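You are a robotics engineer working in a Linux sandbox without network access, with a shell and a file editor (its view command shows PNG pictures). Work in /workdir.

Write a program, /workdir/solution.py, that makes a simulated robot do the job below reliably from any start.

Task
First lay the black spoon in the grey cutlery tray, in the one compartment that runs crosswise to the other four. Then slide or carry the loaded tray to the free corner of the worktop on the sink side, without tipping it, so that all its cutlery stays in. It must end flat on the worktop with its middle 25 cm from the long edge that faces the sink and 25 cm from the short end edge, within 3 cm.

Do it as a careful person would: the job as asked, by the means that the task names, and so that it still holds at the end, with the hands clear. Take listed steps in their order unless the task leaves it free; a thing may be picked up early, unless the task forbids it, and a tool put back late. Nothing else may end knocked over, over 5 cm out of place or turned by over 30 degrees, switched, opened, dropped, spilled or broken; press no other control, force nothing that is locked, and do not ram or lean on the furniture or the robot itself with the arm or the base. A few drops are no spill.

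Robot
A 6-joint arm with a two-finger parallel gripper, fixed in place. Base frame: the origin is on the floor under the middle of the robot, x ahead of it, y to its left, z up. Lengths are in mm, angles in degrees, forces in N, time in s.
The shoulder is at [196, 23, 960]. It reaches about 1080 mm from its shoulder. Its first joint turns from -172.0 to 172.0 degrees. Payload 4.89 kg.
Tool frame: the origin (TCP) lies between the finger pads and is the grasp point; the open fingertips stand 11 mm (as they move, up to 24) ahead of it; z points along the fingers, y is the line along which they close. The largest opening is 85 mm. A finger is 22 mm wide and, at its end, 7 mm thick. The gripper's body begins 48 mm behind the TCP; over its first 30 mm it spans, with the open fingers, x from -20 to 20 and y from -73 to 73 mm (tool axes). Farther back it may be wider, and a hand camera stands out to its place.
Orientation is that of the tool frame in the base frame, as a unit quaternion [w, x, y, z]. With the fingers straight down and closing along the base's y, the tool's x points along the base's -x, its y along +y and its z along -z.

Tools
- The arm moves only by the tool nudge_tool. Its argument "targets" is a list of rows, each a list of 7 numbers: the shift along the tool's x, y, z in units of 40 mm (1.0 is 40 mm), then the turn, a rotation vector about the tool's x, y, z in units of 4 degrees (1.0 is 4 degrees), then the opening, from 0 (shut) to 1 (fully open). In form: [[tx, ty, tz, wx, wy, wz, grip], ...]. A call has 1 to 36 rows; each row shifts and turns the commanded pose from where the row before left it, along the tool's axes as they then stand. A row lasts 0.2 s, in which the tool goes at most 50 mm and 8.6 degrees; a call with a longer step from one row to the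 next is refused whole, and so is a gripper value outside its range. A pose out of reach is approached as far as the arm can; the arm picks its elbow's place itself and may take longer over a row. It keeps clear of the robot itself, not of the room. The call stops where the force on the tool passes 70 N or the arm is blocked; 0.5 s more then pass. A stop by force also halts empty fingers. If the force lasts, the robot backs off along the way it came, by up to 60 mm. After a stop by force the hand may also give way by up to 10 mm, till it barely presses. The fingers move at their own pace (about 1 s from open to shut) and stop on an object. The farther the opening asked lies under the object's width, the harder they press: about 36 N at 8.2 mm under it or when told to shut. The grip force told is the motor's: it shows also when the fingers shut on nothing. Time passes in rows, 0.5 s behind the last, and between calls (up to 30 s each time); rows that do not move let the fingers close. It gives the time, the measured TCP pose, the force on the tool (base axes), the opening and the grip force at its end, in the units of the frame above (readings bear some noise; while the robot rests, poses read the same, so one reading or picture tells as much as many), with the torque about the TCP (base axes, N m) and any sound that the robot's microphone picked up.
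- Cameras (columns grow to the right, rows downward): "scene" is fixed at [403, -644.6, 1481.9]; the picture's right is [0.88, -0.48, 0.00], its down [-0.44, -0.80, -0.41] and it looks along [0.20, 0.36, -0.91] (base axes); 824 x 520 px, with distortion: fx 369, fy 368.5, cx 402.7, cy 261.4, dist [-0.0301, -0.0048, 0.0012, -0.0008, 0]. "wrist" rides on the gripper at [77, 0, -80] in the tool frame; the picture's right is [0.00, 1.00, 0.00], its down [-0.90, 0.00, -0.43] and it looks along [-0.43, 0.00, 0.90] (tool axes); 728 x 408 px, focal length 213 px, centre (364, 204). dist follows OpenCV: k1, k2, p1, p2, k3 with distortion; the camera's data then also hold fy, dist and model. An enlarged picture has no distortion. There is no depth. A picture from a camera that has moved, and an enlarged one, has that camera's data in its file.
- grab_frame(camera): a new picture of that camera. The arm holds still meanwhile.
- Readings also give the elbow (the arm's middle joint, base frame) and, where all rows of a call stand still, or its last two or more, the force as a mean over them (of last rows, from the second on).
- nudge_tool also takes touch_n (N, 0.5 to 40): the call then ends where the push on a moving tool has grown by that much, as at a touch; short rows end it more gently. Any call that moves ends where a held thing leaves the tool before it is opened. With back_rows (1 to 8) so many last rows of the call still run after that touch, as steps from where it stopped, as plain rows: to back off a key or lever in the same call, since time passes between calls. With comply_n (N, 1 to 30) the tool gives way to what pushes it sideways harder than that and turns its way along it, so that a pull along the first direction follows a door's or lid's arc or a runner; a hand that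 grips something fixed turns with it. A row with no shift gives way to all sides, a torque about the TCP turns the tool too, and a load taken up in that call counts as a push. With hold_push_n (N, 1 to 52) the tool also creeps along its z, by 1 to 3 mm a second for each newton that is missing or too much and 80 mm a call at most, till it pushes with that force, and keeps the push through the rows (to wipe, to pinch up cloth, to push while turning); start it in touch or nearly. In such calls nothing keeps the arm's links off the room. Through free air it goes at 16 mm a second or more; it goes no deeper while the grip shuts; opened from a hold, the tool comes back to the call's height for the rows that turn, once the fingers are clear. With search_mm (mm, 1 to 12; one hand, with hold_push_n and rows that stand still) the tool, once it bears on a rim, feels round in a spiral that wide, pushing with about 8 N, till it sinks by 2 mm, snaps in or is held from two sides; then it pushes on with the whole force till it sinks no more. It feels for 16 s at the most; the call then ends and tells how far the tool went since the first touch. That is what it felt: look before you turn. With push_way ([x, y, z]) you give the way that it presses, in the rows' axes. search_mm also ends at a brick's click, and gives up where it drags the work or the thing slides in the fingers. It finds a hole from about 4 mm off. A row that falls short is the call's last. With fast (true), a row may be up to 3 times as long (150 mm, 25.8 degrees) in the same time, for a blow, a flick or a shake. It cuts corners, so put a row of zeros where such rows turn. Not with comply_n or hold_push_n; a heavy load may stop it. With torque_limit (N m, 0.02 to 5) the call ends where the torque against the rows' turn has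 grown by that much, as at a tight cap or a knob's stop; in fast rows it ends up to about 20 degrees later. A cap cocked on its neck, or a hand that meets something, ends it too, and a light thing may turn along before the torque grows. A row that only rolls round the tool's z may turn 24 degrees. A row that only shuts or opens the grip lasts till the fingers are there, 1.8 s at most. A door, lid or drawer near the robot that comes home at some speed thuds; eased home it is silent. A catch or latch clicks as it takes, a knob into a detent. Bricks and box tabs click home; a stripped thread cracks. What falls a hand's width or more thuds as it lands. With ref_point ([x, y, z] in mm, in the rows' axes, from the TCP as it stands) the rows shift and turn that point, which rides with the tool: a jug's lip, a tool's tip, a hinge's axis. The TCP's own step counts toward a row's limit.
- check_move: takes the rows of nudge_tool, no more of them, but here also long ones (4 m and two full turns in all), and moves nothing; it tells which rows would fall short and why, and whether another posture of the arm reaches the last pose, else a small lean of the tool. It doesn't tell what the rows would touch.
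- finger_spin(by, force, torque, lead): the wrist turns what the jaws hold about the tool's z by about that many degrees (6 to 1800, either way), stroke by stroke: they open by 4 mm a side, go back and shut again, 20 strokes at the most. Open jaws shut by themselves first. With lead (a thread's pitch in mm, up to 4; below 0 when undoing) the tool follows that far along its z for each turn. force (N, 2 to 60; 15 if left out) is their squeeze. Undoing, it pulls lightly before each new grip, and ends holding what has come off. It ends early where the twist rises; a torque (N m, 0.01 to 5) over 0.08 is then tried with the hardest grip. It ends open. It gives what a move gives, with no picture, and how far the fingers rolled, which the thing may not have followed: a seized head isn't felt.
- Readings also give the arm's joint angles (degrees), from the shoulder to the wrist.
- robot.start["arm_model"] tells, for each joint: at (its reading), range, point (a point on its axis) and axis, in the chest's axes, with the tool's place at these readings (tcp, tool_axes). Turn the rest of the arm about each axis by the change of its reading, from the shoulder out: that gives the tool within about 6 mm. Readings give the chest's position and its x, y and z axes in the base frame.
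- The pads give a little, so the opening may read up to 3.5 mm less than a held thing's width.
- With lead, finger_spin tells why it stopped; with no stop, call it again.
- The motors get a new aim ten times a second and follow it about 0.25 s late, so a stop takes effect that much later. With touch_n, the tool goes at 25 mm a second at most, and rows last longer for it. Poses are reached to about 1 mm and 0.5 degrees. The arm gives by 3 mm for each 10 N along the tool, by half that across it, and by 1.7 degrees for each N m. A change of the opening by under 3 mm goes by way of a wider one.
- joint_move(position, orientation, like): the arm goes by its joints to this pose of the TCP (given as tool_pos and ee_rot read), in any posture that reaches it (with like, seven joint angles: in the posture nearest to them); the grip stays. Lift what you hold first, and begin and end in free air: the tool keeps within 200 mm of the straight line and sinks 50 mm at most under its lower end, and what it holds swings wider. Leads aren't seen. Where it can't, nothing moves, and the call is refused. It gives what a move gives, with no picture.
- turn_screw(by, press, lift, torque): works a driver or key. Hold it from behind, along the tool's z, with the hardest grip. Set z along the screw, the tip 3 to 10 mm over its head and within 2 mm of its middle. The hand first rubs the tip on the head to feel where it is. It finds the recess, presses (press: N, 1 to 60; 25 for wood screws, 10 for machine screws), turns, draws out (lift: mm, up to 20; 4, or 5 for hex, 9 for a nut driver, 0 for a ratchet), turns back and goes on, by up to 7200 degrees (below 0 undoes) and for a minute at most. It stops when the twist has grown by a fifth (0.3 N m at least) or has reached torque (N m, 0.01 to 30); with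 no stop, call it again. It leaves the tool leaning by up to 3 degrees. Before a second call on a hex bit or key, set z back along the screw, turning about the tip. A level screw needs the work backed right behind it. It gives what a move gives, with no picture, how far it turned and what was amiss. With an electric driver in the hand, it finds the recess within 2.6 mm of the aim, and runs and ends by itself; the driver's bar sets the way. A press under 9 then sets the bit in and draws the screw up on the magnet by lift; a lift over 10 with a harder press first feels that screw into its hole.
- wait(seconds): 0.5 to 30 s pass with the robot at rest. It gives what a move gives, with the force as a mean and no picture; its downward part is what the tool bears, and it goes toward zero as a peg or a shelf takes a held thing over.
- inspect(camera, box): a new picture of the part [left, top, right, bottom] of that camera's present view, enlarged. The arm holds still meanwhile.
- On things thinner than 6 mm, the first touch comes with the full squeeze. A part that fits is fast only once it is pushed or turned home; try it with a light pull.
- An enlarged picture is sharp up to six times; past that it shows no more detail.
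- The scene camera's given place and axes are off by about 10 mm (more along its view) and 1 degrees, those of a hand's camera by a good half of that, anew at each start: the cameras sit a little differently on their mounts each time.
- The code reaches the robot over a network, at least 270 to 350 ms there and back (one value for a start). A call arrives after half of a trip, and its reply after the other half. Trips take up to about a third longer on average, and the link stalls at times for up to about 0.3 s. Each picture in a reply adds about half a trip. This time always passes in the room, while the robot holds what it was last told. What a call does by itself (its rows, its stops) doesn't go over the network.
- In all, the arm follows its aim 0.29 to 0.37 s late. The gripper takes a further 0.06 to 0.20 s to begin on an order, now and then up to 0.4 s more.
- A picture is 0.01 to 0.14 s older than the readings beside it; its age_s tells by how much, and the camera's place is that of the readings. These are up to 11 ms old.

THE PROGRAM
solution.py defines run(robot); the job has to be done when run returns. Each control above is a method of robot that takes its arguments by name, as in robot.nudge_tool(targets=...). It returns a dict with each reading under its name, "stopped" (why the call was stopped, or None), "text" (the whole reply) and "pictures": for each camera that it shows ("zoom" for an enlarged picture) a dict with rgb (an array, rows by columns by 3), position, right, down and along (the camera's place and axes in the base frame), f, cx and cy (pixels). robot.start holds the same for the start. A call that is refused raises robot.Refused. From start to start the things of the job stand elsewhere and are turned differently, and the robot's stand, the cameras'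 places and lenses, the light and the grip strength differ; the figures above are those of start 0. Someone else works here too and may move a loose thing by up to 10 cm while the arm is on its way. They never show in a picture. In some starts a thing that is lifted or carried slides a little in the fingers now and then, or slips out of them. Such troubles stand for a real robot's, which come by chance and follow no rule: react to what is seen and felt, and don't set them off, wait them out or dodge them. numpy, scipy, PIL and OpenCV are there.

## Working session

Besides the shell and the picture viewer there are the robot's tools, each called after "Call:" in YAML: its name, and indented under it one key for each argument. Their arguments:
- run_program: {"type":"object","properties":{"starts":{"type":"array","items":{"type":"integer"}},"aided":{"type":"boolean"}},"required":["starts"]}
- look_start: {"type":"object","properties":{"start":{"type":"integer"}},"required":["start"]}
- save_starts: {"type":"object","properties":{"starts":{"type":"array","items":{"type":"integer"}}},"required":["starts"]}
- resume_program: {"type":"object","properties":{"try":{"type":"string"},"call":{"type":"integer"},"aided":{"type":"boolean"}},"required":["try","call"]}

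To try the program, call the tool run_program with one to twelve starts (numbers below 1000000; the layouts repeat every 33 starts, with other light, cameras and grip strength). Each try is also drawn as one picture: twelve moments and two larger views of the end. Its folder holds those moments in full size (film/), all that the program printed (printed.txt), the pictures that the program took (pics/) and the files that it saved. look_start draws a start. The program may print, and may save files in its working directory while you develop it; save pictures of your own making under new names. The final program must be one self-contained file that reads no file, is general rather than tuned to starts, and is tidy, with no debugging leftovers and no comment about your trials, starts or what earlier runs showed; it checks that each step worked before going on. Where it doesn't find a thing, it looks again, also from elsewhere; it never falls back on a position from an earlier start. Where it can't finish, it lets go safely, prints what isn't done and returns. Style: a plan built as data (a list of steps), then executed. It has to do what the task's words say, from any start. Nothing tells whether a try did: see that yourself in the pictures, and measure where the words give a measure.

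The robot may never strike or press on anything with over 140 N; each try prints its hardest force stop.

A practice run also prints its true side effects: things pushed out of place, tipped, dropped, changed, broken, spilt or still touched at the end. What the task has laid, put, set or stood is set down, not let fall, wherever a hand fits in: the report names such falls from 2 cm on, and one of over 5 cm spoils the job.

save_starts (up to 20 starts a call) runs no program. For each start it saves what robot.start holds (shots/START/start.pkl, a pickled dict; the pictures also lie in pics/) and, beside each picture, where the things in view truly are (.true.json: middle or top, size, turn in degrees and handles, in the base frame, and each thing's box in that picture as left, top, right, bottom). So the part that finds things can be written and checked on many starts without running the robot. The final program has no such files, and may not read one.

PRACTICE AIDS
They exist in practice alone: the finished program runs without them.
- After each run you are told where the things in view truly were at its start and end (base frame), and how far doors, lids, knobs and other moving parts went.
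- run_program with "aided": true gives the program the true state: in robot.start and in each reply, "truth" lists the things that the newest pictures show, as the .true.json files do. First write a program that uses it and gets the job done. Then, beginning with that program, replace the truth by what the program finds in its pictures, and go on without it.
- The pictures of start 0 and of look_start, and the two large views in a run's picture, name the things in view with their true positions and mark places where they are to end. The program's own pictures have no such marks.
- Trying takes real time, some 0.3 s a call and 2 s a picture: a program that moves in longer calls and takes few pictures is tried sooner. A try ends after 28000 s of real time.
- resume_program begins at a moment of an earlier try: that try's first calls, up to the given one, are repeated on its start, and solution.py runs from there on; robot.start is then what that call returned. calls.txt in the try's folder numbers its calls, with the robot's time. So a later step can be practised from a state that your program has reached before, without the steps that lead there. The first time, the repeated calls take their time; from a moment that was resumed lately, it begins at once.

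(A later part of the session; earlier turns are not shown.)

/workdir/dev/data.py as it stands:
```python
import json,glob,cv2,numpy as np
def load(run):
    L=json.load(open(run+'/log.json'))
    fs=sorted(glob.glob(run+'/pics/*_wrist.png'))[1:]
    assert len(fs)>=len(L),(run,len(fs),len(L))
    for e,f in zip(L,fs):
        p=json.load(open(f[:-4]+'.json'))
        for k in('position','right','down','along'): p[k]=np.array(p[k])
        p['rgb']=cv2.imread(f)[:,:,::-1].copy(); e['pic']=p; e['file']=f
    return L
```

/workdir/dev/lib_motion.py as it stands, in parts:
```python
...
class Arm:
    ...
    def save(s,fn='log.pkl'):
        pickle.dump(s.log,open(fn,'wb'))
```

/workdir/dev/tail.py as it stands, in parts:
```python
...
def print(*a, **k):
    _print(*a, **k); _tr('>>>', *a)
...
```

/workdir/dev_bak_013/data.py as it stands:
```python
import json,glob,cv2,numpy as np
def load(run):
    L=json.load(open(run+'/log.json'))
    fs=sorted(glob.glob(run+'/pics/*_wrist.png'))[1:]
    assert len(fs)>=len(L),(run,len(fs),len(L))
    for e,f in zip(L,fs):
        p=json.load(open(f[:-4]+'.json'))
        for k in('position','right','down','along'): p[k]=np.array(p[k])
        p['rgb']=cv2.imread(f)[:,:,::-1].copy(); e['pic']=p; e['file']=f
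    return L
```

Call:
run_program:
  starts: [111,112,113,114,115,116,117,118,119,120,121,122]

```text
start 111: the program ran to its end; ended at 243 s after 96 calls; force stops 0; side effects: none; picture: runs/025_start111/film.png
truly, at the start (base frame, mm): black spoon middle [547.0, -641.0, 925.0], turned -49.0 degrees; tray top [654.0, -360.0, 918.0], turned 180.0 degrees; cutlery tray middle [654.0, -222.0, 939.0], turned 180.0 degrees; peninsula worktop top [715.0, -420.0, 914.0], turned 180.0 degrees; fork middle [604.0, -189.0, 929.0], turned 90.0 degrees; fork middle [636.0, -189.0, 929.0], turned 90.0 degrees; dessert spoon middle [688.0, -189.0, 927.0], turned 90.0 degrees
truly, at the end (base frame, mm): black spoon middle [555.0, -39.0, 929.0], turned -1.0 degrees; tray top [554.0, -38.0, 918.0], turned -180.0 degrees; cutlery tray middle [553.0, 100.0, 939.0], turned -180.0 degrees; peninsula worktop top [715.0, -420.0, 914.0], turned 180.0 degrees; dessert spoon middle [587.0, 134.0, 927.0], turned 90.0 degrees; fork middle [535.0, 133.0, 929.0], turned 90.0 degrees; fork middle [503.0, 133.0, 929.0], turned 90.0 degrees; plastic board middle [940.0, -130.0, 919.0], turned -88.0 degrees
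truly, parts that move: curry jar flip lid turns from 0 (shut) to 170 (open) degrees: 152 at the start, 152 to 152 on the way, 152 at the end; curry jar inner flap turns from 0 (shut) to 110 (open) degrees: -0 at the start, -0 to -0 on the way, -0 at the end
Could not carry the spoon to the tray: the spoon is no longer in the hand
Could not measure the tray: stopped in row 1: the held thing left the tool; the commanded pose is now the measured one
The tray's middle is 249 mm from the long edge and 249 mm from the end edge.
Done: the spoon lies in the crosswise compartment and the tray stands at the corner.

start 112: the program ran to its end; ended at 217 s after 80 calls; force stops 0; side effects: none; picture: runs/025_start112/film.png
truly, at the start (base frame, mm): black spoon middle [480.0, -624.0, 925.0], turned 157.0 degrees; tray top [619.0, -462.0, 918.0], turned 180.0 degrees; cutlery tray middle [619.0, -324.0, 939.0], turned 180.0 degrees; peninsula worktop top [765.0, -370.0, 914.0], turned 180.0 degrees; fork middle [569.0, -291.0, 929.0], turned 90.0 degrees; fork middle [601.0, -291.0, 929.0], turned 90.0 degrees
truly, at the end (base frame, mm): black spoon middle [593.0, 9.0, 929.0], turned 180.0 degrees; tray top [597.0, 10.0, 918.0], turned 180.0 degrees; cutlery tray middle [598.0, 148.0, 939.0], turned 180.0 degrees; peninsula worktop top [765.0, -370.0, 914.0], turned 180.0 degrees; fork middle [580.0, 181.0, 929.0], turned 90.0 degrees; dessert spoon middle [632.0, 181.0, 927.0], turned 90.0 degrees; fork middle [548.0, 181.0, 929.0], turned 90.0 degrees; plastic board middle [990.0, -80.0, 919.0], turned -88.0 degrees
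truly, parts that move: kitchen scale tare button slides from 0 (shut) to 2 (open) mm: -0 at the start, -0 to -0 on the way, -0 at the end; curry jar flip lid turns from 0 (shut) to 170 (open) degrees: 152 at the start, 152 to 152 on the way, 152 at the end
The tray's middle is 249 mm from the long edge and 251 mm from the end edge.
Done: the spoon lies in the crosswise compartment and the tray stands at the corner.

start 113: the program ran to its end; ended at 207 s after 79 calls; force stops 0; side effects: none; picture: runs/025_start113/film.png
truly, at the start (base frame, mm): black spoon middle [519.0, -617.0, 925.0], turned -71.0 degrees; tray top [654.0, -425.0, 918.0], turned 180.0 degrees; cutlery tray middle [654.0, -287.0, 939.0], turned 180.0 degrees; peninsula worktop top [715.0, -470.0, 914.0], turned 180.0 degrees; fork middle [604.0, -254.0, 929.0], turned 90.0 degrees; fork middle [636.0, -254.0, 929.0], turned 90.0 degrees; dessert spoon middle [688.0, -254.0, 927.0], turned 90.0 degrees
truly, at the end (base frame, mm): black spoon middle [555.0, -88.0, 929.0], turned 0.0 degrees; tray top [550.0, -89.0, 918.0], turned -180.0 degrees; cutlery tray middle [550.0, 49.0, 939.0], turned -180.0 degrees; peninsula worktop top [715.0, -470.0, 914.0], turned 180.0 degrees; dessert spoon middle [584.0, 82.0, 927.0], turned 90.0 degrees; fork middle [532.0, 82.0, 929.0], turned 90.0 degrees; fork middle [500.0, 82.0, 929.0], turned 90.0 degrees; kitchen scale tare button middle [854.0, 137.0, 933.0], slid to -0.0 (shut 0.0, open 2.0); plastic board middle [940.0, -180.0, 919.0], turned -88.0 degrees
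truly, parts that move: kitchen scale tare button slides from 0 (shut) to 2 (open) mm: -0 at the start, -0 to -0 on the way, -0 at the end; curry jar inner flap turns from 0 (shut) to 110 (open) degrees: -0 at the start, -0 to -0 on the way, -0 at the end; curry jar flip lid turns from 0 (shut) to 170 (open) degrees: 152 at the start, 152 to 152 on the way, 152 at the end
The tray's middle is 250 mm from the long edge and 249 mm from the end edge.
Done: the spoon lies in the crosswise compartment and the tray stands at the corner.

start 114: the program ran to its end; ended at 200 s after 77 calls; force stops 0; side effects: none; picture: runs/025_start114/film.png
truly, at the start (base frame, mm): black spoon middle [649.0, -608.0, 925.0], turned -16.0 degrees; tray top [679.0, -504.0, 918.0], turned 180.0 degrees; cutlery tray middle [679.0, -366.0, 939.0], turned 180.0 degrees; peninsula worktop top [815.0, -470.0, 914.0], turned 180.0 degrees; fork middle [629.0, -333.0, 929.0], turned 90.0 degrees; fork middle [661.0, -333.0, 929.0], turned 90.0 degrees; dessert spoon middle [713.0, -333.0, 927.0], turned 90.0 degrees
truly, at the end (base frame, mm): black spoon middle [650.0, -86.0, 929.0], turned 8.0 degrees; tray top [649.0, -88.0, 918.0], turned 180.0 degrees; cutlery tray middle [650.0, 50.0, 939.0], turned 180.0 degrees; peninsula worktop top [815.0, -470.0, 914.0], turned 180.0 degrees; dessert spoon middle [685.0, 82.0, 927.0], turned 90.0 degrees; fork middle [633.0, 83.0, 929.0], turned 90.0 degrees; fork middle [601.0, 83.0, 929.0], turned 90.0 degrees; kitchen scale tare button middle [915.0, 65.0, 933.0], slid to -0.0 (shut 0.0, open 2.0); plastic board middle [1040.0, -180.0, 919.0], turned -88.0 degrees; kitchen scale middle [1001.0, 120.0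, 923.0], turned -90.0 degrees
truly, parts that move: kitchen scale tare button slides from 0 (shut) to 2 (open) mm: -0 at the start, -0 to -0 on the way, -0 at the end
The tray's middle is 252 mm from the long edge and 248 mm from the end edge.
Done: the spoon lies in the crosswise compartment and the tray stands at the corner.

start 115: the program ran to its end; ended at 235 s after 84 calls; force stops 0; side effects: none; picture: runs/025_start115/film.png
truly, at the start (base frame, mm): black spoon middle [421.0, -605.0, 925.0], turned -151.0 degrees; tray top [483.0, -434.0, 918.0], turned -180.0 degrees; cutlery tray middle [483.0, -296.0, 939.0], turned -180.0 degrees; peninsula worktop top [765.0, -420.0, 914.0], turned 180.0 degrees; fork middle [433.0, -263.0, 929.0], turned 90.0 degrees; fork middle [465.0, -263.0, 929.0], turned 90.0 degrees
truly, at the end (base frame, mm): black spoon middle [597.0, -39.0, 929.0], turned 179.0 degrees; tray top [600.0, -38.0, 918.0], turned 180.0 degrees; cutlery tray middle [600.0, 100.0, 939.0], turned 180.0 degrees; peninsula worktop top [765.0, -420.0, 914.0], turned 180.0 degrees; fork middle [583.0, 133.0, 929.0], turned 90.0 degrees; dessert spoon middle [635.0, 132.0, 927.0], turned 90.0 degrees; fork middle [551.0, 133.0, 929.0], turned 90.0 degrees; kitchen scale tare button middle [814.0, 115.0, 933.0], slid to -0.0 (shut 0.0, open 2.0); kitchen scale middle [900.0, 170.0, 923.0], turned -90.0 degrees; plastic board middle [990.0, -130.0, 919.0], turned -88.0 degrees
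truly, parts that move: kitchen scale tare button slides from 0 (shut) to 2 (open) mm: -0 at the start, -0 to -0 on the way, -0 at the end
The tray's middle is 250 mm from the long edge and 247 mm from the end edge.
Done: the spoon lies in the crosswise compartment and the tray stands at the corner.

start 116: the program ran to its end; ended at 237 s after 85 calls; force stops 0; side effects: none; picture: runs/025_start116/film.png
truly, at the start (base frame, mm): black spoon middle [767.0, -664.0, 925.0], turned -173.0 degrees; tray top [726.0, -400.0, 918.0], turned 180.0 degrees; cutlery tray middle [726.0, -262.0, 939.0], turned 180.0 degrees; peninsula worktop top [815.0, -420.0, 914.0], turned 180.0 degrees; fork middle [708.0, -229.0, 929.0], turned 90.0 degrees; dessert spoon middle [760.0, -229.0, 927.0], turned 90.0 degrees
truly, at the end (base frame, mm): black spoon middle [652.0, -38.0, 929.0], turned -179.0 degrees; tray top [652.0, -38.0, 918.0], turned -179.0 degrees; cutlery tray middle [650.0, 100.0, 939.0], turned -179.0 degrees; peninsula worktop top [815.0, -420.0, 914.0], turned 180.0 degrees; dessert spoon middle [683.0, 133.0, 927.0], turned 91.0 degrees; fork middle [631.0, 133.0, 929.0], turned 91.0 degrees; fork middle [599.0, 132.0, 929.0], turned 91.0 degrees; kitchen scale tare button middle [907.0, 115.0, 933.0], slid to -0.0 (shut 0.0, open 2.0); plastic board middle [1040.0, -130.0, 919.0], turned -88.0 degrees; kitchen scale middle [993.0, 170.0, 923.0], turned -90.0 degrees
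truly, parts that move: kitchen scale tare button slides from 0 (shut) to 2 (open) mm: -0 at the start, -0 to -0 on the way, -0 at the end; curry jar flip lid turns from 0 (shut) to 170 (open) degrees: 152 at the start, 152 to 152 on the way, 152 at the end; curry jar inner flap turns from 0 (shut) to 110 (open) degrees: -0 at the start, -0 to -0 on the way, -0 at the end
The tray's middle is 247 mm from the long edge and 248 mm from the end edge.
Done: the spoon lies in the crosswise compartment and the tray stands at the corner.

start 117: the program ran to its end; ended at 245 s after 98 calls; force stops 0; side effects: none; picture: runs/025_start117/film.png
truly, at the start (base frame, mm): black spoon middle [437.0, -604.0, 925.0], turned 42.0 degrees; tray top [588.0, -364.0, 918.0], turned 180.0 degrees; cutlery tray middle [588.0, -226.0, 939.0], turned 180.0 degrees; peninsula worktop top [715.0, -420.0, 914.0], turned 180.0 degrees; fork middle [570.0, -193.0, 929.0], turned 90.0 degrees; fork middle [538.0, -193.0, 929.0], turned 90.0 degrees; dessert spoon middle [622.0, -193.0, 927.0], turned 90.0 degrees; kitchen scale tare button middle [778.0, 115.0, 933.0], slid to -0.0 (shut 0.0, open 2.0); kitchen scale middle [864.0, 170.0, 923.0], turned -90.0 degrees
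truly, at the end (base frame, mm): black spoon middle [551.0, -39.0, 929.0], turned -1.0 degrees; tray top [549.0, -40.0, 918.0], turned 179.0 degrees; cutlery tray middle [551.0, 98.0, 939.0], turned 179.0 degrees; peninsula worktop top [715.0, -420.0, 914.0], turned 180.0 degrees; dessert spoon middle [586.0, 131.0, 927.0], turned 89.0 degrees; fork middle [533.0, 132.0, 929.0], turned 89.0 degrees; fork middle [501.0, 132.0, 929.0], turned 89.0 degrees; kitchen scale tare button middle [778.0, 115.0, 933.0], slid to -0.0 (shut 0.0, open 2.0); kitchen scale middle [864.0, 170.0, 923.0], turned -90.0 degrees; plastic board middle [940.0, -130.0, 919.0], turned -88.0 degrees
truly, parts that move: kitchen scale tare button slides from 0 (shut) to 2 (open) mm: -0 at the start, -0 to -0 on the way, -0 at the end; curry jar flip lid turns from 0 (shut) to 170 (open) degrees: 152 at the start, 152 to 152 on the way, 152 at the end
Could not carry the spoon to the tray: stopped in row 1: the held thing left the tool; the commanded pose is now the measured one
The tray's middle is 251 mm from the long edge and 248 mm from the end edge.
Done: the spoon lies in the crosswise compartment and the tray stands at the corner.

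start 118: the program ran to its end; ended at 243 s after 94 calls; force stops 0; side effects: none; picture: runs/025_start118/film.png
truly, at the start (base frame, mm): black spoon middle [702.0, -730.0, 925.0], turned -21.0 degrees; tray top [767.0, -452.0, 918.0], turned 180.0 degrees; cutlery tray middle [767.0, -314.0, 939.0], turned 180.0 degrees; peninsula worktop top [815.0, -470.0, 914.0], turned 180.0 degrees
truly, at the end (base frame, mm): black spoon middle [648.0, -91.0, 929.0], turned 0.0 degrees; tray top [647.0, -88.0, 918.0], turned 180.0 degrees; cutlery tray middle [648.0, 50.0, 939.0], turned 180.0 degrees; peninsula worktop top [815.0, -470.0, 914.0], turned 180.0 degrees; fork middle [630.0, 83.0, 929.0], turned 90.0 degrees; dessert spoon middle [682.0, 83.0, 927.0], turned 90.0 degrees; fork middle [598.0, 84.0, 929.0], turned 90.0 degrees; plastic board middle [1040.0, -180.0, 919.0], turned -88.0 degrees
truly, parts that move: curry jar inner flap turns from 0 (shut) to 110 (open) degrees: -0 at the start, -0 to -0 on the way, -0 at the end; curry jar flip lid turns from 0 (shut) to 170 (open) degrees: 152 at the start, 152 to 152 on the way, 152 at the end
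Could not carry the spoon to the tray: stopped in row 7: the held thing left the tool; the commanded pose is now the measured one
The tray's middle is 249 mm from the long edge and 248 mm from the end edge.
Done: the spoon lies in the crosswise compartment and the tray stands at the corner.

start 119: the program ran to its end; ended at 200 s after 79 calls; force stops 0; side effects: none; picture: runs/025_start119/film.png
truly, at the start (base frame, mm): black spoon middle [500.0, -514.0, 925.0], turned -17.0 degrees; tray top [621.0, -320.0, 918.0], turned 180.0 degrees; cutlery tray middle [621.0, -182.0, 939.0], turned 180.0 degrees; peninsula worktop top [715.0, -370.0, 914.0], turned 180.0 degrees
truly, at the end (base frame, mm): black spoon middle [549.0, 9.0, 929.0], turned 1.0 degrees; tray top [546.0, 11.0, 918.0], turned 180.0 degrees; cutlery tray middle [547.0, 149.0, 939.0], turned 180.0 degrees; peninsula worktop top [715.0, -370.0, 914.0], turned 180.0 degrees; dessert spoon middle [582.0, 182.0, 927.0], turned 90.0 degrees; fork middle [530.0, 183.0, 929.0], turned 90.0 degrees; fork middle [498.0, 183.0, 929.0], turned 90.0 degrees; kitchen scale tare button middle [769.0, 165.0, 933.0], slid to -0.0 (shut 0.0, open 2.0); kitchen scale middle [855.0, 220.0, 923.0], turned -90.0 degrees; plastic board middle [940.0, -80.0, 919.0], turned -88.0 degrees
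truly, parts that move: kitchen scale tare button slides from 0 (shut) to 2 (open) mm: -0 at the start, -0 to -0 on the way, -0 at the end; curry jar flip lid turns from 0 (shut) to 170 (open) degrees: 152 at the start, 152 to 152 on the way, 152 at the end
The tray's middle is 249 mm from the long edge and 249 mm from the end edge.
Done: the spoon lies in the crosswise compartment and the tray stands at the corner.

start 120: the program ran to its end; ended at 210 s after 79 calls; force stops 0; side effects: none; picture: runs/025_start120/film.png
truly, at the start (base frame, mm): black spoon middle [419.0, -646.0, 925.0], turned 101.0 degrees; tray top [721.0, -441.0, 918.0], turned 180.0 degrees; cutlery tray middle [721.0, -303.0, 939.0], turned 180.0 degrees; peninsula worktop top [765.0, -420.0, 914.0], turned 180.0 degrees; fork middle [671.0, -270.0, 929.0], turned 90.0 degrees; fork middle [703.0, -270.0, 929.0], turned 90.0 degrees; dessert spoon middle [755.0, -270.0, 927.0], turned 90.0 degrees
truly, at the end (base frame, mm): black spoon middle [593.0, -41.0, 929.0], turned 180.0 degrees; tray top [597.0, -39.0, 918.0], turned -180.0 degrees; cutlery tray middle [596.0, 99.0, 939.0], turned -180.0 degrees; peninsula worktop top [765.0, -420.0, 914.0], turned 180.0 degrees; fork middle [578.0, 132.0, 929.0], turned 90.0 degrees; dessert spoon middle [630.0, 132.0, 927.0], turned 90.0 degrees; fork middle [546.0, 132.0, 929.0], turned 90.0 degrees; kitchen scale tare button middle [904.0, 70.0, 933.0], slid to -0.0 (shut 0.0, open 2.0); plastic board middle [990.0, -130.0, 919.0], turned -88.0 degrees; kitchen scale middle [990.0, 125.0, 923.0], turned -90.0 degrees
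truly, parts that move: curry jar inner flap turns from 0 (shut) to 110 (open) degrees: -0 at the start, -0 to -0 on the way, -0 at the end; curry jar flip lid turns from 0 (shut) to 170 (open) degrees: 152 at the start, 152 to 152 on the way, 152 at the end; kitchen scale tare button slides from 0 (shut) to 2 (open) mm: -0 at the start, -0 to -0 on the way, -0 at the end
The tray's middle is 246 mm from the long edge and 249 mm from the end edge.
Done: the spoon lies in the crosswise compartment and the tray stands at the corner.

start 121: the program ran to its end; ended at 212 s after 78 calls; force stops 0; side effects: none; picture: runs/025_start121/film.png
truly, at the start (base frame, mm): black spoon middle [639.0, -781.0, 925.0], turned 95.0 degrees; tray top [667.0, -416.0, 918.0], turned 180.0 degrees; cutlery tray middle [667.0, -278.0, 939.0], turned 180.0 degrees; peninsula worktop top [765.0, -420.0, 914.0], turned 180.0 degrees; fork middle [617.0, -245.0, 929.0], turned 90.0 degrees; fork middle [649.0, -245.0, 929.0], turned 90.0 degrees; dessert spoon middle [701.0, -245.0, 927.0], turned 90.0 degrees
truly, at the end (base frame, mm): black spoon middle [595.0, -44.0, 929.0], turned 180.0 degrees; tray top [597.0, -41.0, 918.0], turned 180.0 degrees; cutlery tray middle [598.0, 97.0, 939.0], turned 180.0 degrees; peninsula worktop top [765.0, -420.0, 914.0], turned 180.0 degrees; fork middle [581.0, 130.0, 929.0], turned 90.0 degrees; dessert spoon middle [633.0, 130.0, 927.0], turned 90.0 degrees; fork middle [549.0, 130.0, 929.0], turned 90.0 degrees; plastic board middle [990.0, -130.0, 919.0], turned -88.0 degrees
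truly, parts that move: curry jar flip lid turns from 0 (shut) to 170 (open) degrees: 152 at the start, 152 to 152 on the way, 152 at the end; curry jar inner flap turns from 0 (shut) to 110 (open) degrees: -0 at the start, -0 to -0 on the way, -0 at the end
The tray's middle is 249 mm from the long edge and 251 mm from the end edge.
Done: the spoon lies in the crosswise compartment and the tray stands at the corner.

start 122: the program ran to its end; ended at 195 s after 76 calls; force stops 0; side effects: none; picture: runs/025_start122/film.png
truly, at the start (base frame, mm): black spoon middle [578.0, -600.0, 925.0], turned 119.0 degrees; tray top [613.0, -412.0, 918.0], turned 180.0 degrees; cutlery tray middle [613.0, -274.0, 939.0], turned 180.0 degrees; peninsula worktop top [765.0, -420.0, 914.0], turned 180.0 degrees; kitchen scale tare button middle [816.0, 115.0, 933.0], slid to -0.0 (shut 0.0, open 2.0); fork middle [563.0, -241.0, 929.0], turned 90.0 degrees; fork middle [595.0, -241.0, 929.0], turned 90.0 degrees; kitchen scale middle [902.0, 170.0, 923.0], turned -90.0 degrees; dessert spoon middle [647.0, -241.0, 927.0], turned 90.0 degrees
truly, at the end (base frame, mm): black spoon middle [599.0, -39.0, 929.0], turned 179.0 degrees; tray top [601.0, -37.0, 918.0], turned 180.0 degrees; cutlery tray middle [602.0, 101.0, 939.0], turned 180.0 degrees; peninsula worktop top [765.0, -420.0, 914.0], turned 180.0 degrees; fork middle [584.0, 134.0, 929.0], turned 90.0 degrees; dessert spoon middle [637.0, 133.0, 927.0], turned 90.0 degrees; fork middle [552.0, 134.0, 929.0], turned 90.0 degrees; kitchen scale tare button middle [816.0, 115.0, 933.0], slid to -0.0 (shut 0.0, open 2.0); kitchen scale middle [902.0, 170.0, 923.0], turned -90.0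 degrees; plastic board middle [990.0, -130.0, 919.0], turned -88.0 degrees
truly, parts that move: kitchen scale tare button slides from 0 (shut) to 2 (open) mm: -0 at the start, -0 to -0 on the way, -0 at the end
The tray's middle is 248 mm from the long edge and 249 mm from the end edge.
Done: the spoon lies in the crosswise compartment and the tray stands at the corner.
```

View /workdir/runs/025_start114/film.png

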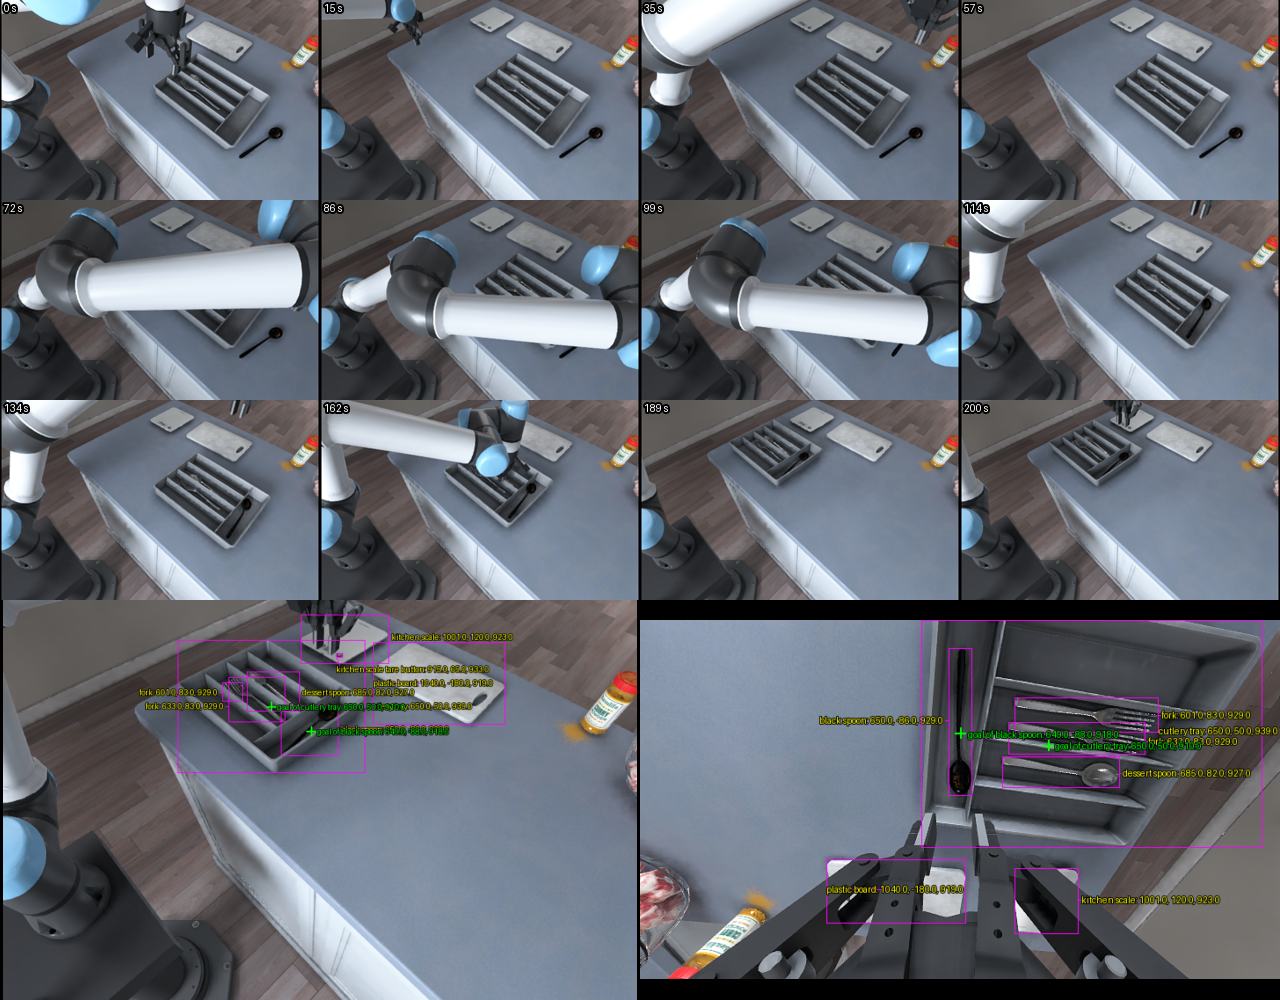

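View /workdir/runs/025_start111/film.png

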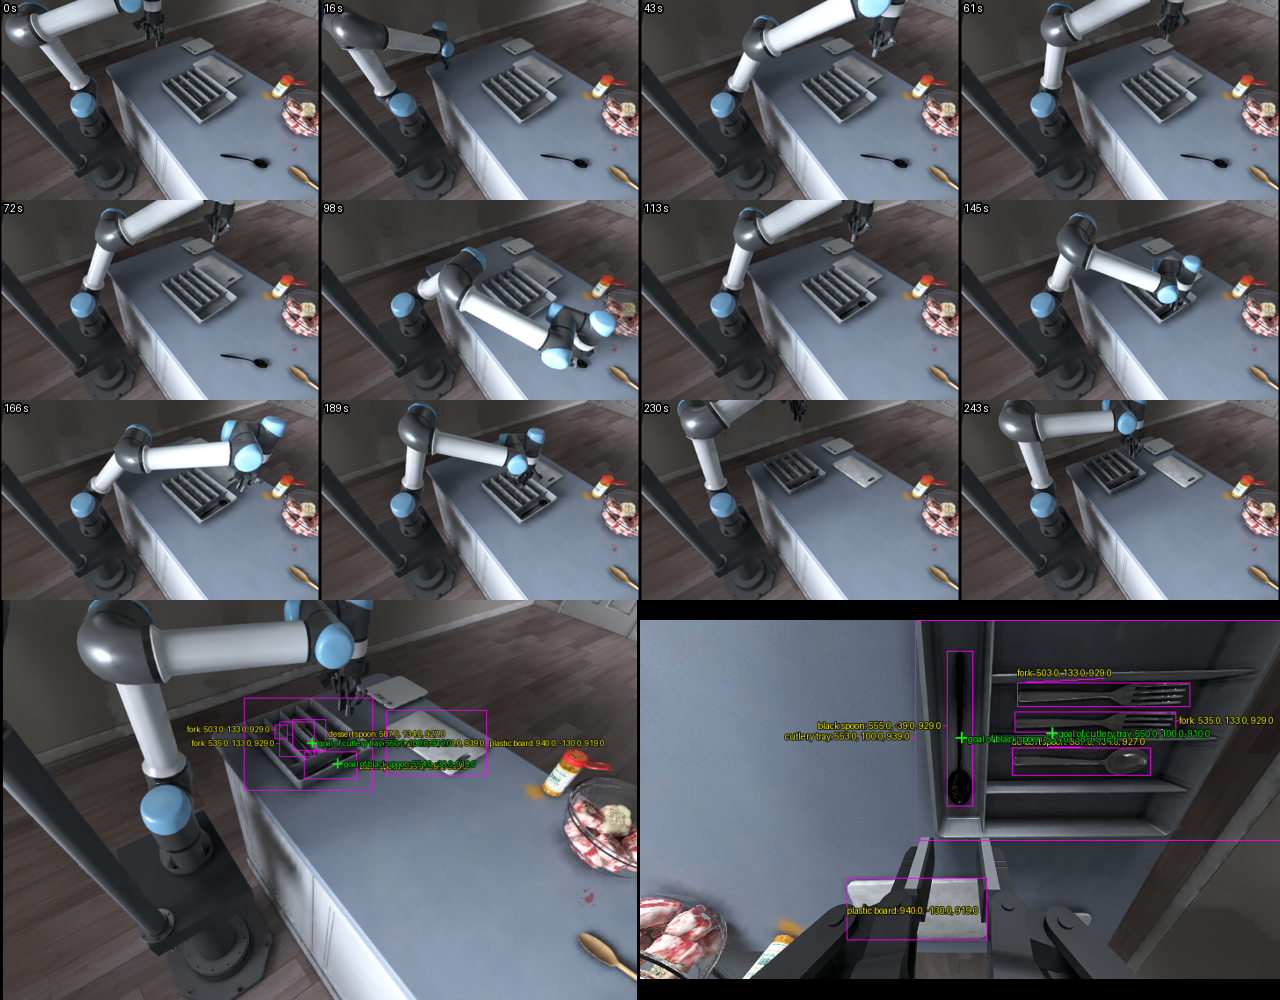

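Call:
run_program:
  starts: [123,124,125,126,127,128,129,130,131,132,133,134]

```text
start 123: the program ran to its end; ended at 208 s after 80 calls; force stops 0; side effects: none; picture: runs/026_start123/film.png
truly, at the start (base frame, mm): black spoon middle [530.0, -526.0, 925.0], turned -45.0 degrees; tray top [585.0, -381.0, 918.0], turned 180.0 degrees; cutlery tray middle [585.0, -243.0, 939.0], turned 180.0 degrees; peninsula worktop top [765.0, -420.0, 914.0], turned 180.0 degrees; fork middle [535.0, -210.0, 929.0], turned 90.0 degrees; fork middle [567.0, -210.0, 929.0], turned 90.0 degrees
truly, at the end (base frame, mm): black spoon middle [602.0, -38.0, 929.0], turned 0.0 degrees; tray top [600.0, -37.0, 918.0], turned -180.0 degrees; cutlery tray middle [599.0, 101.0, 939.0], turned -180.0 degrees; peninsula worktop top [765.0, -420.0, 914.0], turned 180.0 degrees; dessert spoon middle [633.0, 134.0, 927.0], turned 90.0 degrees; fork middle [581.0, 134.0, 929.0], turned 90.0 degrees; fork middle [549.0, 134.0, 929.0], turned 90.0 degrees; kitchen scale tare button middle [904.0, 171.0, 933.0], slid to -0.0 (shut 0.0, open 2.0); plastic board middle [990.0, -130.0, 919.0], turned -88.0 degrees
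truly, parts that move: kitchen scale tare button slides from 0 (shut) to 2 (open) mm: -0 at the start, -0 to -0 on the way, -0 at the end
The tray's middle is 249 mm from the long edge and 248 mm from the end edge.
Done: the spoon lies in the crosswise compartment and the tray stands at the corner.

start 124: the program ran to its end; ended at 218 s after 82 calls; force stops 0; side effects: none; picture: runs/026_start124/film.png
truly, at the start (base frame, mm): black spoon middle [533.0, -667.0, 925.0], turned 163.0 degrees; tray top [619.0, -469.0, 918.0], turned 180.0 degrees; cutlery tray middle [619.0, -331.0, 939.0], turned 180.0 degrees; peninsula worktop top [715.0, -420.0, 914.0], turned 180.0 degrees
truly, at the end (base frame, mm): black spoon middle [542.0, -38.0, 929.0], turned -180.0 degrees; tray top [548.0, -38.0, 918.0], turned 180.0 degrees; cutlery tray middle [549.0, 100.0, 939.0], turned 180.0 degrees; peninsula worktop top [715.0, -420.0, 914.0], turned 180.0 degrees; fork middle [531.0, 133.0, 929.0], turned 90.0 degrees; dessert spoon middle [583.0, 133.0, 927.0], turned 90.0 degrees; fork middle [499.0, 133.0, 929.0], turned 90.0 degrees; kitchen scale tare button middle [854.0, 68.0, 933.0], slid to -0.0 (shut 0.0, open 2.0); plastic board middle [940.0, -130.0, 919.0], turned -88.0 degrees; kitchen scale middle [940.0, 123.0, 923.0], turned -90.0 degrees
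truly, parts that move: curry jar flip lid turns from 0 (shut) to 170 (open) degrees: 152 at the start, 152 to 152 on the way, 152 at the end; curry jar inner flap turns from 0 (shut) to 110 (open) degrees: -0 at the start, -0 to -0 on the way, -0 at the end; kitchen scale tare button slides from 0 (shut) to 2 (open) mm: -0 at the start, -0 to -0 on the way, -0 at the end
The tray's middle is 249 mm from the long edge and 248 mm from the end edge.
Done: the spoon lies in the crosswise compartment and the tray stands at the corner.

start 125: the program ran to its end; ended at 294 s after 117 calls; force stops 0; side effects: none; picture: runs/026_start125/film.png
truly, at the start (base frame, mm): black spoon middle [432.0, -447.0, 925.0], turned -106.0 degrees; tray top [667.0, -335.0, 918.0], turned 180.0 degrees; cutlery tray middle [667.0, -197.0, 939.0], turned 180.0 degrees; peninsula worktop top [765.0, -370.0, 914.0], turned 180.0 degrees; fork middle [617.0, -164.0, 929.0], turned 90.0 degrees; fork middle [649.0, -164.0, 929.0], turned 90.0 degrees; dessert spoon middle [701.0, -164.0, 927.0], turned 90.0 degrees
truly, at the end (base frame, mm): black spoon middle [606.0, 15.0, 929.0], turned 180.0 degrees; tray top [599.0, 13.0, 918.0], turned 180.0 degrees; cutlery tray middle [599.0, 151.0, 939.0], turned 180.0 degrees; peninsula worktop top [765.0, -370.0, 914.0], turned 180.0 degrees; dessert spoon middle [634.0, 184.0, 927.0], turned 90.0 degrees; fork middle [581.0, 185.0, 929.0], turned 90.0 degrees; fork middle [549.0, 185.0, 929.0], turned 90.0 degrees; plastic board middle [990.0, -80.0, 919.0], turned -88.0 degrees
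truly, parts that move: kitchen scale tare button slides from 0 (shut) to 2 (open) mm: -0 at the start, -0 to -0 on the way, -0 at the end; curry jar flip lid turns from 0 (shut) to 170 (open) degrees: 152 at the start, 152 to 152 on the way, 152 at the end; curry jar inner flap turns from 0 (shut) to 110 (open) degrees: -0 at the start, -0 to -0 on the way, -0 at the end
Could not grip the spoon: the spoon does not show where it was
Could not lay the spoon in the compartment: stopped in row 8: the held thing left the tool; the commanded pose is now the measured one
The tray's middle is 249 mm from the long edge and 247 mm from the end edge.
Done: the spoon lies in the crosswise compartment and the tray stands at the corner.

start 126: the program ran to its end; ended at 256 s after 62 calls; force stops 0; side effects: none; picture: runs/026_start126/film.png
truly, at the start (base frame, mm): black spoon middle [690.0, -602.0, 925.0], turned 174.0 degrees; tray top [751.0, -370.0, 918.0], turned 180.0 degrees; cutlery tray middle [751.0, -232.0, 939.0], turned 180.0 degrees; peninsula worktop top [815.0, -420.0, 914.0], turned 180.0 degrees
truly, at the end (base frame, mm): black spoon middle [690.0, -602.0, 925.0], turned 174.0 degrees; tray top [751.0, -370.0, 918.0], turned 180.0 degrees; cutlery tray middle [751.0, -232.0, 939.0], turned 180.0 degrees; peninsula worktop top [815.0, -420.0, 914.0], turned 180.0 degrees; fork middle [733.0, -199.0, 929.0], turned 90.0 degrees; fork middle [701.0, -199.0, 929.0], turned 90.0 degrees; dessert spoon middle [785.0, -199.0, 927.0], turned 90.0 degrees
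truly, parts that move: kitchen scale tare button slides from 0 (shut) to 2 (open) mm: -0 at the start, -0 to -0 on the way, -0 at the end
Could not find the tray: no tray shows
Could not find the tray: no tray shows
Could not find the tray: no tray shows
Not done: find the tray; calibrate the hand camera; measure the corner; measure the tray; find the spoon; choose a grip on the spoon; draw the spoon clear of the wall; grip the spoon; carry the spoon to the tray; lay the spoon in the compartment; see the spoon in the compartment; look at the tray again; grip the tray; slide the tray to the corner; see the tray in its place; see the spoon still in the compartment

start 127: the program ran to its end; ended at 210 s after 81 calls; force stops 0; side effects: none; picture: runs/026_start127/film.png
truly, at the start (base frame, mm): black spoon middle [588.0, -622.0, 925.0], turned 133.0 degrees; tray top [554.0, -447.0, 918.0], turned 180.0 degrees; cutlery tray middle [554.0, -309.0, 939.0], turned 180.0 degrees; peninsula worktop top [765.0, -370.0, 914.0], turned 180.0 degrees
truly, at the end (base frame, mm): black spoon middle [597.0, 16.0, 929.0], turned 179.0 degrees; tray top [598.0, 17.0, 918.0], turned 180.0 degrees; cutlery tray middle [599.0, 155.0, 939.0], turned 180.0 degrees; peninsula worktop top [765.0, -370.0, 914.0], turned 180.0 degrees; fork middle [581.0, 188.0, 929.0], turned 90.0 degrees; dessert spoon middle [633.0, 188.0, 927.0], turned 90.0 degrees; fork middle [549.0, 189.0, 929.0], turned 90.0 degrees; plastic board middle [990.0, -80.0, 919.0], turned -88.0 degrees
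The tray's middle is 249 mm from the long edge and 245 mm from the end edge.
Done: the spoon lies in the crosswise compartment and the tray stands at the corner.

start 128: the program ran to its end; ended at 215 s after 81 calls; force stops 0; side effects: none; picture: runs/026_start128/film.png
truly, at the start (base frame, mm): black spoon middle [542.0, -666.0, 925.0], turned 145.0 degrees; tray top [551.0, -438.0, 918.0], turned 180.0 degrees; cutlery tray middle [551.0, -300.0, 939.0], turned 180.0 degrees; peninsula worktop top [765.0, -370.0, 914.0], turned 180.0 degrees; fork middle [501.0, -267.0, 929.0], turned 90.0 degrees; fork middle [533.0, -267.0, 929.0], turned 90.0 degrees; dessert spoon middle [585.0, -267.0, 927.0], turned 90.0 degrees
truly, at the end (base frame, mm): black spoon middle [599.0, 15.0, 929.0], turned 179.0 degrees; tray top [601.0, 14.0, 918.0], turned 180.0 degrees; cutlery tray middle [602.0, 152.0, 939.0], turned 180.0 degrees; peninsula worktop top [765.0, -370.0, 914.0], turned 180.0 degrees; fork middle [584.0, 185.0, 929.0], turned 90.0 degrees; dessert spoon middle [636.0, 185.0, 927.0], turned 90.0 degrees; fork middle [552.0, 185.0, 929.0], turned 90.0 degrees; plastic board middle [990.0, -80.0, 919.0], turned -88.0 degrees; kitchen scale middle [990.0, 185.0, 923.0], turned -90.0 degrees
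truly, parts that move: kitchen scale tare button slides from 0 (shut) to 2 (open) mm: -0 at the start, -0 to -0 on the way, -0 at the end
The tray's middle is 252 mm from the long edge and 246 mm from the end edge.
Done: the spoon lies in the crosswise compartment and the tray stands at the corner.

start 129: the program ran to its end; ended at 198 s after 78 calls; force stops 0; side effects: none; picture: runs/026_start129/film.png
truly, at the start (base frame, mm): black spoon middle [569.0, -622.0, 925.0], turned 123.0 degrees; tray top [639.0, -372.0, 918.0], turned 180.0 degrees; cutlery tray middle [639.0, -234.0, 939.0], turned 180.0 degrees; peninsula worktop top [815.0, -420.0, 914.0], turned 180.0 degrees; fork middle [589.0, -201.0, 929.0], turned 90.0 degrees; fork middle [621.0, -201.0, 929.0], turned 90.0 degrees; dessert spoon middle [673.0, -201.0, 927.0], turned 90.0 degrees
truly, at the end (base frame, mm): black spoon middle [646.0, -39.0, 929.0], turned 179.0 degrees; tray top [649.0, -36.0, 918.0], turned 180.0 degrees; cutlery tray middle [650.0, 102.0, 939.0], turned 180.0 degrees; peninsula worktop top [815.0, -420.0, 914.0], turned 180.0 degrees; fork middle [633.0, 135.0, 929.0], turned 90.0 degrees; dessert spoon middle [685.0, 134.0, 927.0], turned 90.0 degrees; fork middle [601.0, 135.0, 929.0], turned 90.0 degrees; plastic board middle [1040.0, -130.0, 919.0], turned -88.0 degrees
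truly, parts that move: kitchen scale tare button slides from 0 (shut) to 2 (open) mm: -0 at the start, -0 to -0 on the way, -0 at the end
The tray's middle is 251 mm from the long edge and 248 mm from the end edge.
Done: the spoon lies in the crosswise compartment and the tray stands at the corner.

start 130: the program ran to its end; ended at 246 s after 94 calls; force stops 0; side effects: none; picture: runs/026_start130/film.png
truly, at the start (base frame, mm): black spoon middle [413.0, -568.0, 925.0], turned -61.0 degrees; tray top [657.0, -487.0, 918.0], turned 180.0 degrees; cutlery tray middle [657.0, -349.0, 939.0], turned 180.0 degrees; peninsula worktop top [765.0, -470.0, 914.0], turned 180.0 degrees; fork middle [607.0, -316.0, 929.0], turned 90.0 degrees; fork middle [639.0, -316.0, 929.0], turned 90.0 degrees; dessert spoon middle [691.0, -316.0, 927.0], turned 90.0 degrees
truly, at the end (base frame, mm): black spoon middle [596.0, -90.0, 929.0], turned 0.0 degrees; tray top [598.0, -88.0, 918.0], turned -180.0 degrees; cutlery tray middle [598.0, 50.0, 939.0], turned -180.0 degrees; peninsula worktop top [765.0, -470.0, 914.0], turned 180.0 degrees; fork middle [580.0, 83.0, 929.0], turned 90.0 degrees; dessert spoon middle [633.0, 83.0, 927.0], turned 90.0 degrees; fork middle [548.0, 83.0, 929.0], turned 90.0 degrees; plastic board middle [990.0, -180.0, 919.0], turned -88.0 degrees; kitchen scale tare button middle [978.0, 65.0, 933.0], slid to -0.0 (shut 0.0, open 2.0)
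truly, parts that move: curry jar flip lid turns from 0 (shut) to 170 (open) degrees: 152 at the start, 152 to 152 on the way, 152 at the end; curry jar inner flap turns from 0 (shut) to 110 (open) degrees: -0 at the start, -0 to -0 on the way, -0 at the end; kitchen scale tare button slides from 0 (shut) to 2 (open) mm: -0 at the start, -0 to -0 on the way, -0 at the end
Could not carry the spoon to the tray: stopped in row 7: the held thing left the tool; the commanded pose is now the measured one
The tray's middle is 249 mm from the long edge and 248 mm from the end edge.
Done: the spoon lies in the crosswise compartment and the tray stands at the corner.

start 131: the program ran to its end; ended at 264 s after 96 calls; force stops 0; side effects: none; picture: runs/026_start131/film.png
truly, at the start (base frame, mm): black spoon middle [537.0, -718.0, 925.0], turned 66.0 degrees; tray top [717.0, -436.0, 918.0], turned 180.0 degrees; cutlery tray middle [717.0, -298.0, 939.0], turned 180.0 degrees; peninsula worktop top [815.0, -420.0, 914.0], turned 180.0 degrees; fork middle [699.0, -265.0, 929.0], turned 90.0 degrees; dessert spoon middle [751.0, -265.0, 927.0], turned 90.0 degrees
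truly, at the end (base frame, mm): black spoon middle [646.0, -41.0, 929.0], turned 1.0 degrees; tray top [648.0, -39.0, 918.0], turned 180.0 degrees; cutlery tray middle [649.0, 99.0, 939.0], turned 180.0 degrees; peninsula worktop top [815.0, -420.0, 914.0], turned 180.0 degrees; dessert spoon middle [683.0, 132.0, 927.0], turned 90.0 degrees; fork middle [631.0, 132.0, 929.0], turned 90.0 degrees; fork middle [599.0, 133.0, 929.0], turned 90.0 degrees; kitchen scale tare button middle [954.0, 170.0, 933.0], slid to -0.0 (shut 0.0, open 2.0); plastic board middle [1040.0, -130.0, 919.0], turned -88.0 degrees
truly, parts that move: kitchen scale tare button slides from 0 (shut) to 2 (open) mm: -0 at the start, -0 to -0 on the way, -0 at the end; curry jar inner flap turns from 0 (shut) to 110 (open) degrees: -0 at the start, -0 to -0 on the way, -0 at the end; curry jar flip lid turns from 0 (shut) to 170 (open) degrees: 152 at the start, 152 to 152 on the way, 152 at the end
Could not grip the spoon: the spoon does not show where it was
The tray's middle is 251 mm from the long edge and 250 mm from the end edge.
Done: the spoon lies in the crosswise compartment and the tray stands at the corner.

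start 132: the program ran to its end; ended at 316 s after 128 calls; force stops 0; side effects: none; picture: runs/026_start132/film.png
truly, at the start (base frame, mm): black spoon middle [549.0, -566.0, 925.0], turned 11.0 degrees; tray top [672.0, -422.0, 918.0], turned 180.0 degrees; cutlery tray middle [672.0, -284.0, 939.0], turned 180.0 degrees; peninsula worktop top [815.0, -420.0, 914.0], turned 180.0 degrees; fork middle [622.0, -251.0, 929.0], turned 90.0 degrees; fork middle [654.0, -251.0, 929.0], turned 90.0 degrees
truly, at the end (base frame, mm): black spoon middle [648.0, -39.0, 929.0], turned 0.0 degrees; tray top [647.0, -38.0, 918.0], turned 180.0 degrees; cutlery tray middle [647.0, 100.0, 939.0], turned 180.0 degrees; peninsula worktop top [815.0, -420.0, 914.0], turned 180.0 degrees; dessert spoon middle [682.0, 132.0, 927.0], turned 90.0 degrees; fork middle [630.0, 133.0, 929.0], turned 90.0 degrees; fork middle [598.0, 133.0, 929.0], turned 90.0 degrees; kitchen scale tare button middle [954.0, 185.0, 933.0], slid to -0.0 (shut 0.0, open 2.0); plastic board middle [1040.0, -130.0, 919.0], turned -88.0 degrees
truly, parts that move: kitchen scale tare button slides from 0 (shut) to 2 (open) mm: -0 at the start, -0 to -0 on the way, -0 at the end; curry jar flip lid turns from 0 (shut) to 170 (open) degrees: 152 at the start, 152 to 152 on the way, 152 at the end
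Could not carry the spoon to the tray: stopped in row 7: the held thing left the tool; the commanded pose is now the measured one
Could not carry the spoon to the tray: stopped in row 1: the held thing left the tool; the commanded pose is now the measured one
Could not carry the spoon to the tray: stopped in row 7: the held thing left the tool; the commanded pose is now the measured one
The tray's middle is 249 mm from the long edge and 251 mm from the end edge.
Done: the spoon lies in the crosswise compartment and the tray stands at the corner.

start 133: the program ran to its end; ended at 308 s after 75 calls; force stops 0; side effects: none; picture: runs/026_start133/film.png
truly, at the start (base frame, mm): black spoon middle [599.0, -540.0, 925.0], turned -46.0 degrees; tray top [589.0, -390.0, 918.0], turned 180.0 degrees; cutlery tray middle [589.0, -252.0, 939.0], turned 180.0 degrees; peninsula worktop top [765.0, -370.0, 914.0], turned 180.0 degrees
truly, at the end (base frame, mm): black spoon middle [599.0, -540.0, 925.0], turned -46.0 degrees; tray top [589.0, -390.0, 918.0], turned 180.0 degrees; cutlery tray middle [589.0, -252.0, 939.0], turned 180.0 degrees; peninsula worktop top [765.0, -370.0, 914.0], turned 180.0 degrees; dessert spoon middle [623.0, -219.0, 927.0], turned 90.0 degrees; fork middle [571.0, -219.0, 929.0], turned 90.0 degrees; fork middle [539.0, -219.0, 929.0], turned 90.0 degrees
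truly, parts that move: kitchen scale tare button slides from 0 (shut) to 2 (open) mm: -0 at the start, -0 to -0 on the way, -0 at the end
Could not find the tray: no tray shows
Could not find the tray: no tray shows
Could not find the tray: no tray shows
Not done: find the tray; calibrate the hand camera; measure the corner; measure the tray; find the spoon; choose a grip on the spoon; draw the spoon clear of the wall; grip the spoon; carry the spoon to the tray; lay the spoon in the compartment; see the spoon in the compartment; look at the tray again; grip the tray; slide the tray to the corner; see the tray in its place; see the spoon still in the compartment

start 134: the program ran to its end; ended at 216 s after 81 calls; force stops 0; side effects: none; picture: runs/026_start134/film.png
truly, at the start (base frame, mm): black spoon middle [636.0, -588.0, 925.0], turned 63.0 degrees; tray top [518.0, -393.0, 918.0], turned 180.0 degrees; cutlery tray middle [518.0, -255.0, 939.0], turned 180.0 degrees; peninsula worktop top [715.0, -370.0, 914.0], turned 180.0 degrees; fork middle [468.0, -222.0, 929.0], turned 90.0 degrees; fork middle [500.0, -222.0, 929.0], turned 90.0 degrees; dessert spoon middle [552.0, -222.0, 927.0], turned 90.0 degrees
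truly, at the end (base frame, mm): black spoon middle [550.0, 8.0, 929.0], turned -1.0 degrees; tray top [549.0, 11.0, 918.0], turned 179.0 degrees; cutlery tray middle [550.0, 149.0, 939.0], turned 179.0 degrees; peninsula worktop top [715.0, -370.0, 914.0], turned 180.0 degrees; dessert spoon middle [585.0, 181.0, 927.0], turned 89.0 degrees; fork middle [533.0, 182.0, 929.0], turned 89.0 degrees; fork middle [501.0, 182.0, 929.0], turned 89.0 degrees; plastic board middle [940.0, -80.0, 919.0], turned -88.0 degrees
The tray's middle is 251 mm from the long edge and 249 mm from the end edge.
Done: the spoon lies in the crosswise compartment and the tray stands at the corner.
```

```bash
cd /workdir; ls runs/026_start126/pics | head -70 | tr '\n' ' '; cat dev/crop.py; cat runs/026_start126/calls.txt | head -30; python - <<'E'
from PIL import Image
import glob
ims=[]
for r in ('026_start126','026_start133'):
    fs=sorted(glob.glob(f'runs/{r}/pics/*_wrist.png'))
    print(len(fs))
    ims+= [Image.open(f) for f in fs[1:5]]
W,H=ims[0].size
m=Image.new('RGB',(2*W,4*H))
for i,im in enumerate(ims): m.paste(im,((i//4)*W,(i%4)*H))
m.save('dev/m.png')
E
```

```text
000_scene.json 000_scene.png 000_wrist.json 000_wrist.png 005_wrist.json 005_wrist.png 013_wrist.json 013_wrist.png 016_wrist.json 016_wrist.png 019_wrist.json 019_wrist.png 022_wrist.json 022_wrist.png 025_wrist.json 025_wrist.png 028_wrist.json 028_wrist.png 031_wrist.json 031_wrist.png 034_wrist.json 034_wrist.png 037_wrist.json 037_wrist.png 040_wrist.json 040_wrist.png 043_wrist.json 043_wrist.png 046_wrist.json 046_wrist.png 049_wrist.json 049_wrist.png 052_wrist.json 052_wrist.png 055_wrist.json 055_wrist.png 058_wrist.json 058_wrist.png 061_wrist.json 061_wrist.png 064_wrist.json 064_wrist.png 067_wrist.json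 067_wrist.png 069_wrist.json 069_wrist.png 072_wrist.json 072_wrist.png 074_wrist.json 074_wrist.png 077_wrist.json 077_wrist.png 079_wrist.json 079_wrist.png 082_wrist.json 082_wrist.png 084_wrist.json 084_wrist.png 087_wrist.json 087_wrist.png """crop.py cols scale run:idx ... crops round the true spoon"""
import sys; sys.path.insert(0,'dev')
from core import *
from data import load; from sheet import sheet
ims=[]; C={}
for a in sys.argv[3:]:
    run,idx=a.split(':'); L=C.setdefault(run,None) or load('runs/'+run); C[run]=L
    for i in idx.split(','):
        e=L[int(i)]; v=View(e['pic'],np.array(e['mount'])); c=v.project(np.array(e['truth']['black spoon']['centre'])).astype(int)
        im=np.pad(v.picture['rgb'],((200,200),(200,200),(0,0)))[c[1]+110:c[1]+290, c[0]+110:c[0]+290]
        im=cv2.resize(im,(540,540),interpolation=cv2.INTER_CUBIC); cv2.putText(im,run+':'+i,(5,15),0,.5,(255,255,0)); ims.append(im)
sheet(ims,int(sys.argv[1]),'dev/m.png',float(sys.argv[2]))
1 2.1 s nudge_tool
2 4.2 s nudge_tool
3 7.8 s nudge_tool
4 8.1 s grab_frame
5 12.0 s nudge_tool
6 15.6 s nudge_tool
7 19.1 s nudge_tool
8 21.7 s nudge_tool
9 25.8 s nudge_tool
10 26.1 s grab_frame
11 34.4 s nudge_tool
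12 34.7 s grab_frame
13 43.6 s nudge_tool
14 43.9 s grab_frame
15 51.8 s nudge_tool
16 52.1 s grab_frame
17 60.3 s nudge_tool
18 60.6 s grab_frame
19 70.2 s nudge_tool
20 70.5 s grab_frame
21 79.9 s nudge_tool
22 80.2 s grab_frame
23 87.6 s nudge_tool
24 87.9 s grab_frame
25 97.1 s nudge_tool
26 97.4 s grab_frame
27 106.4 s nudge_tool
28 106.7 s grab_frame
29 114.7 s nudge_tool
30 115.0 s grab_frame
29
35
```

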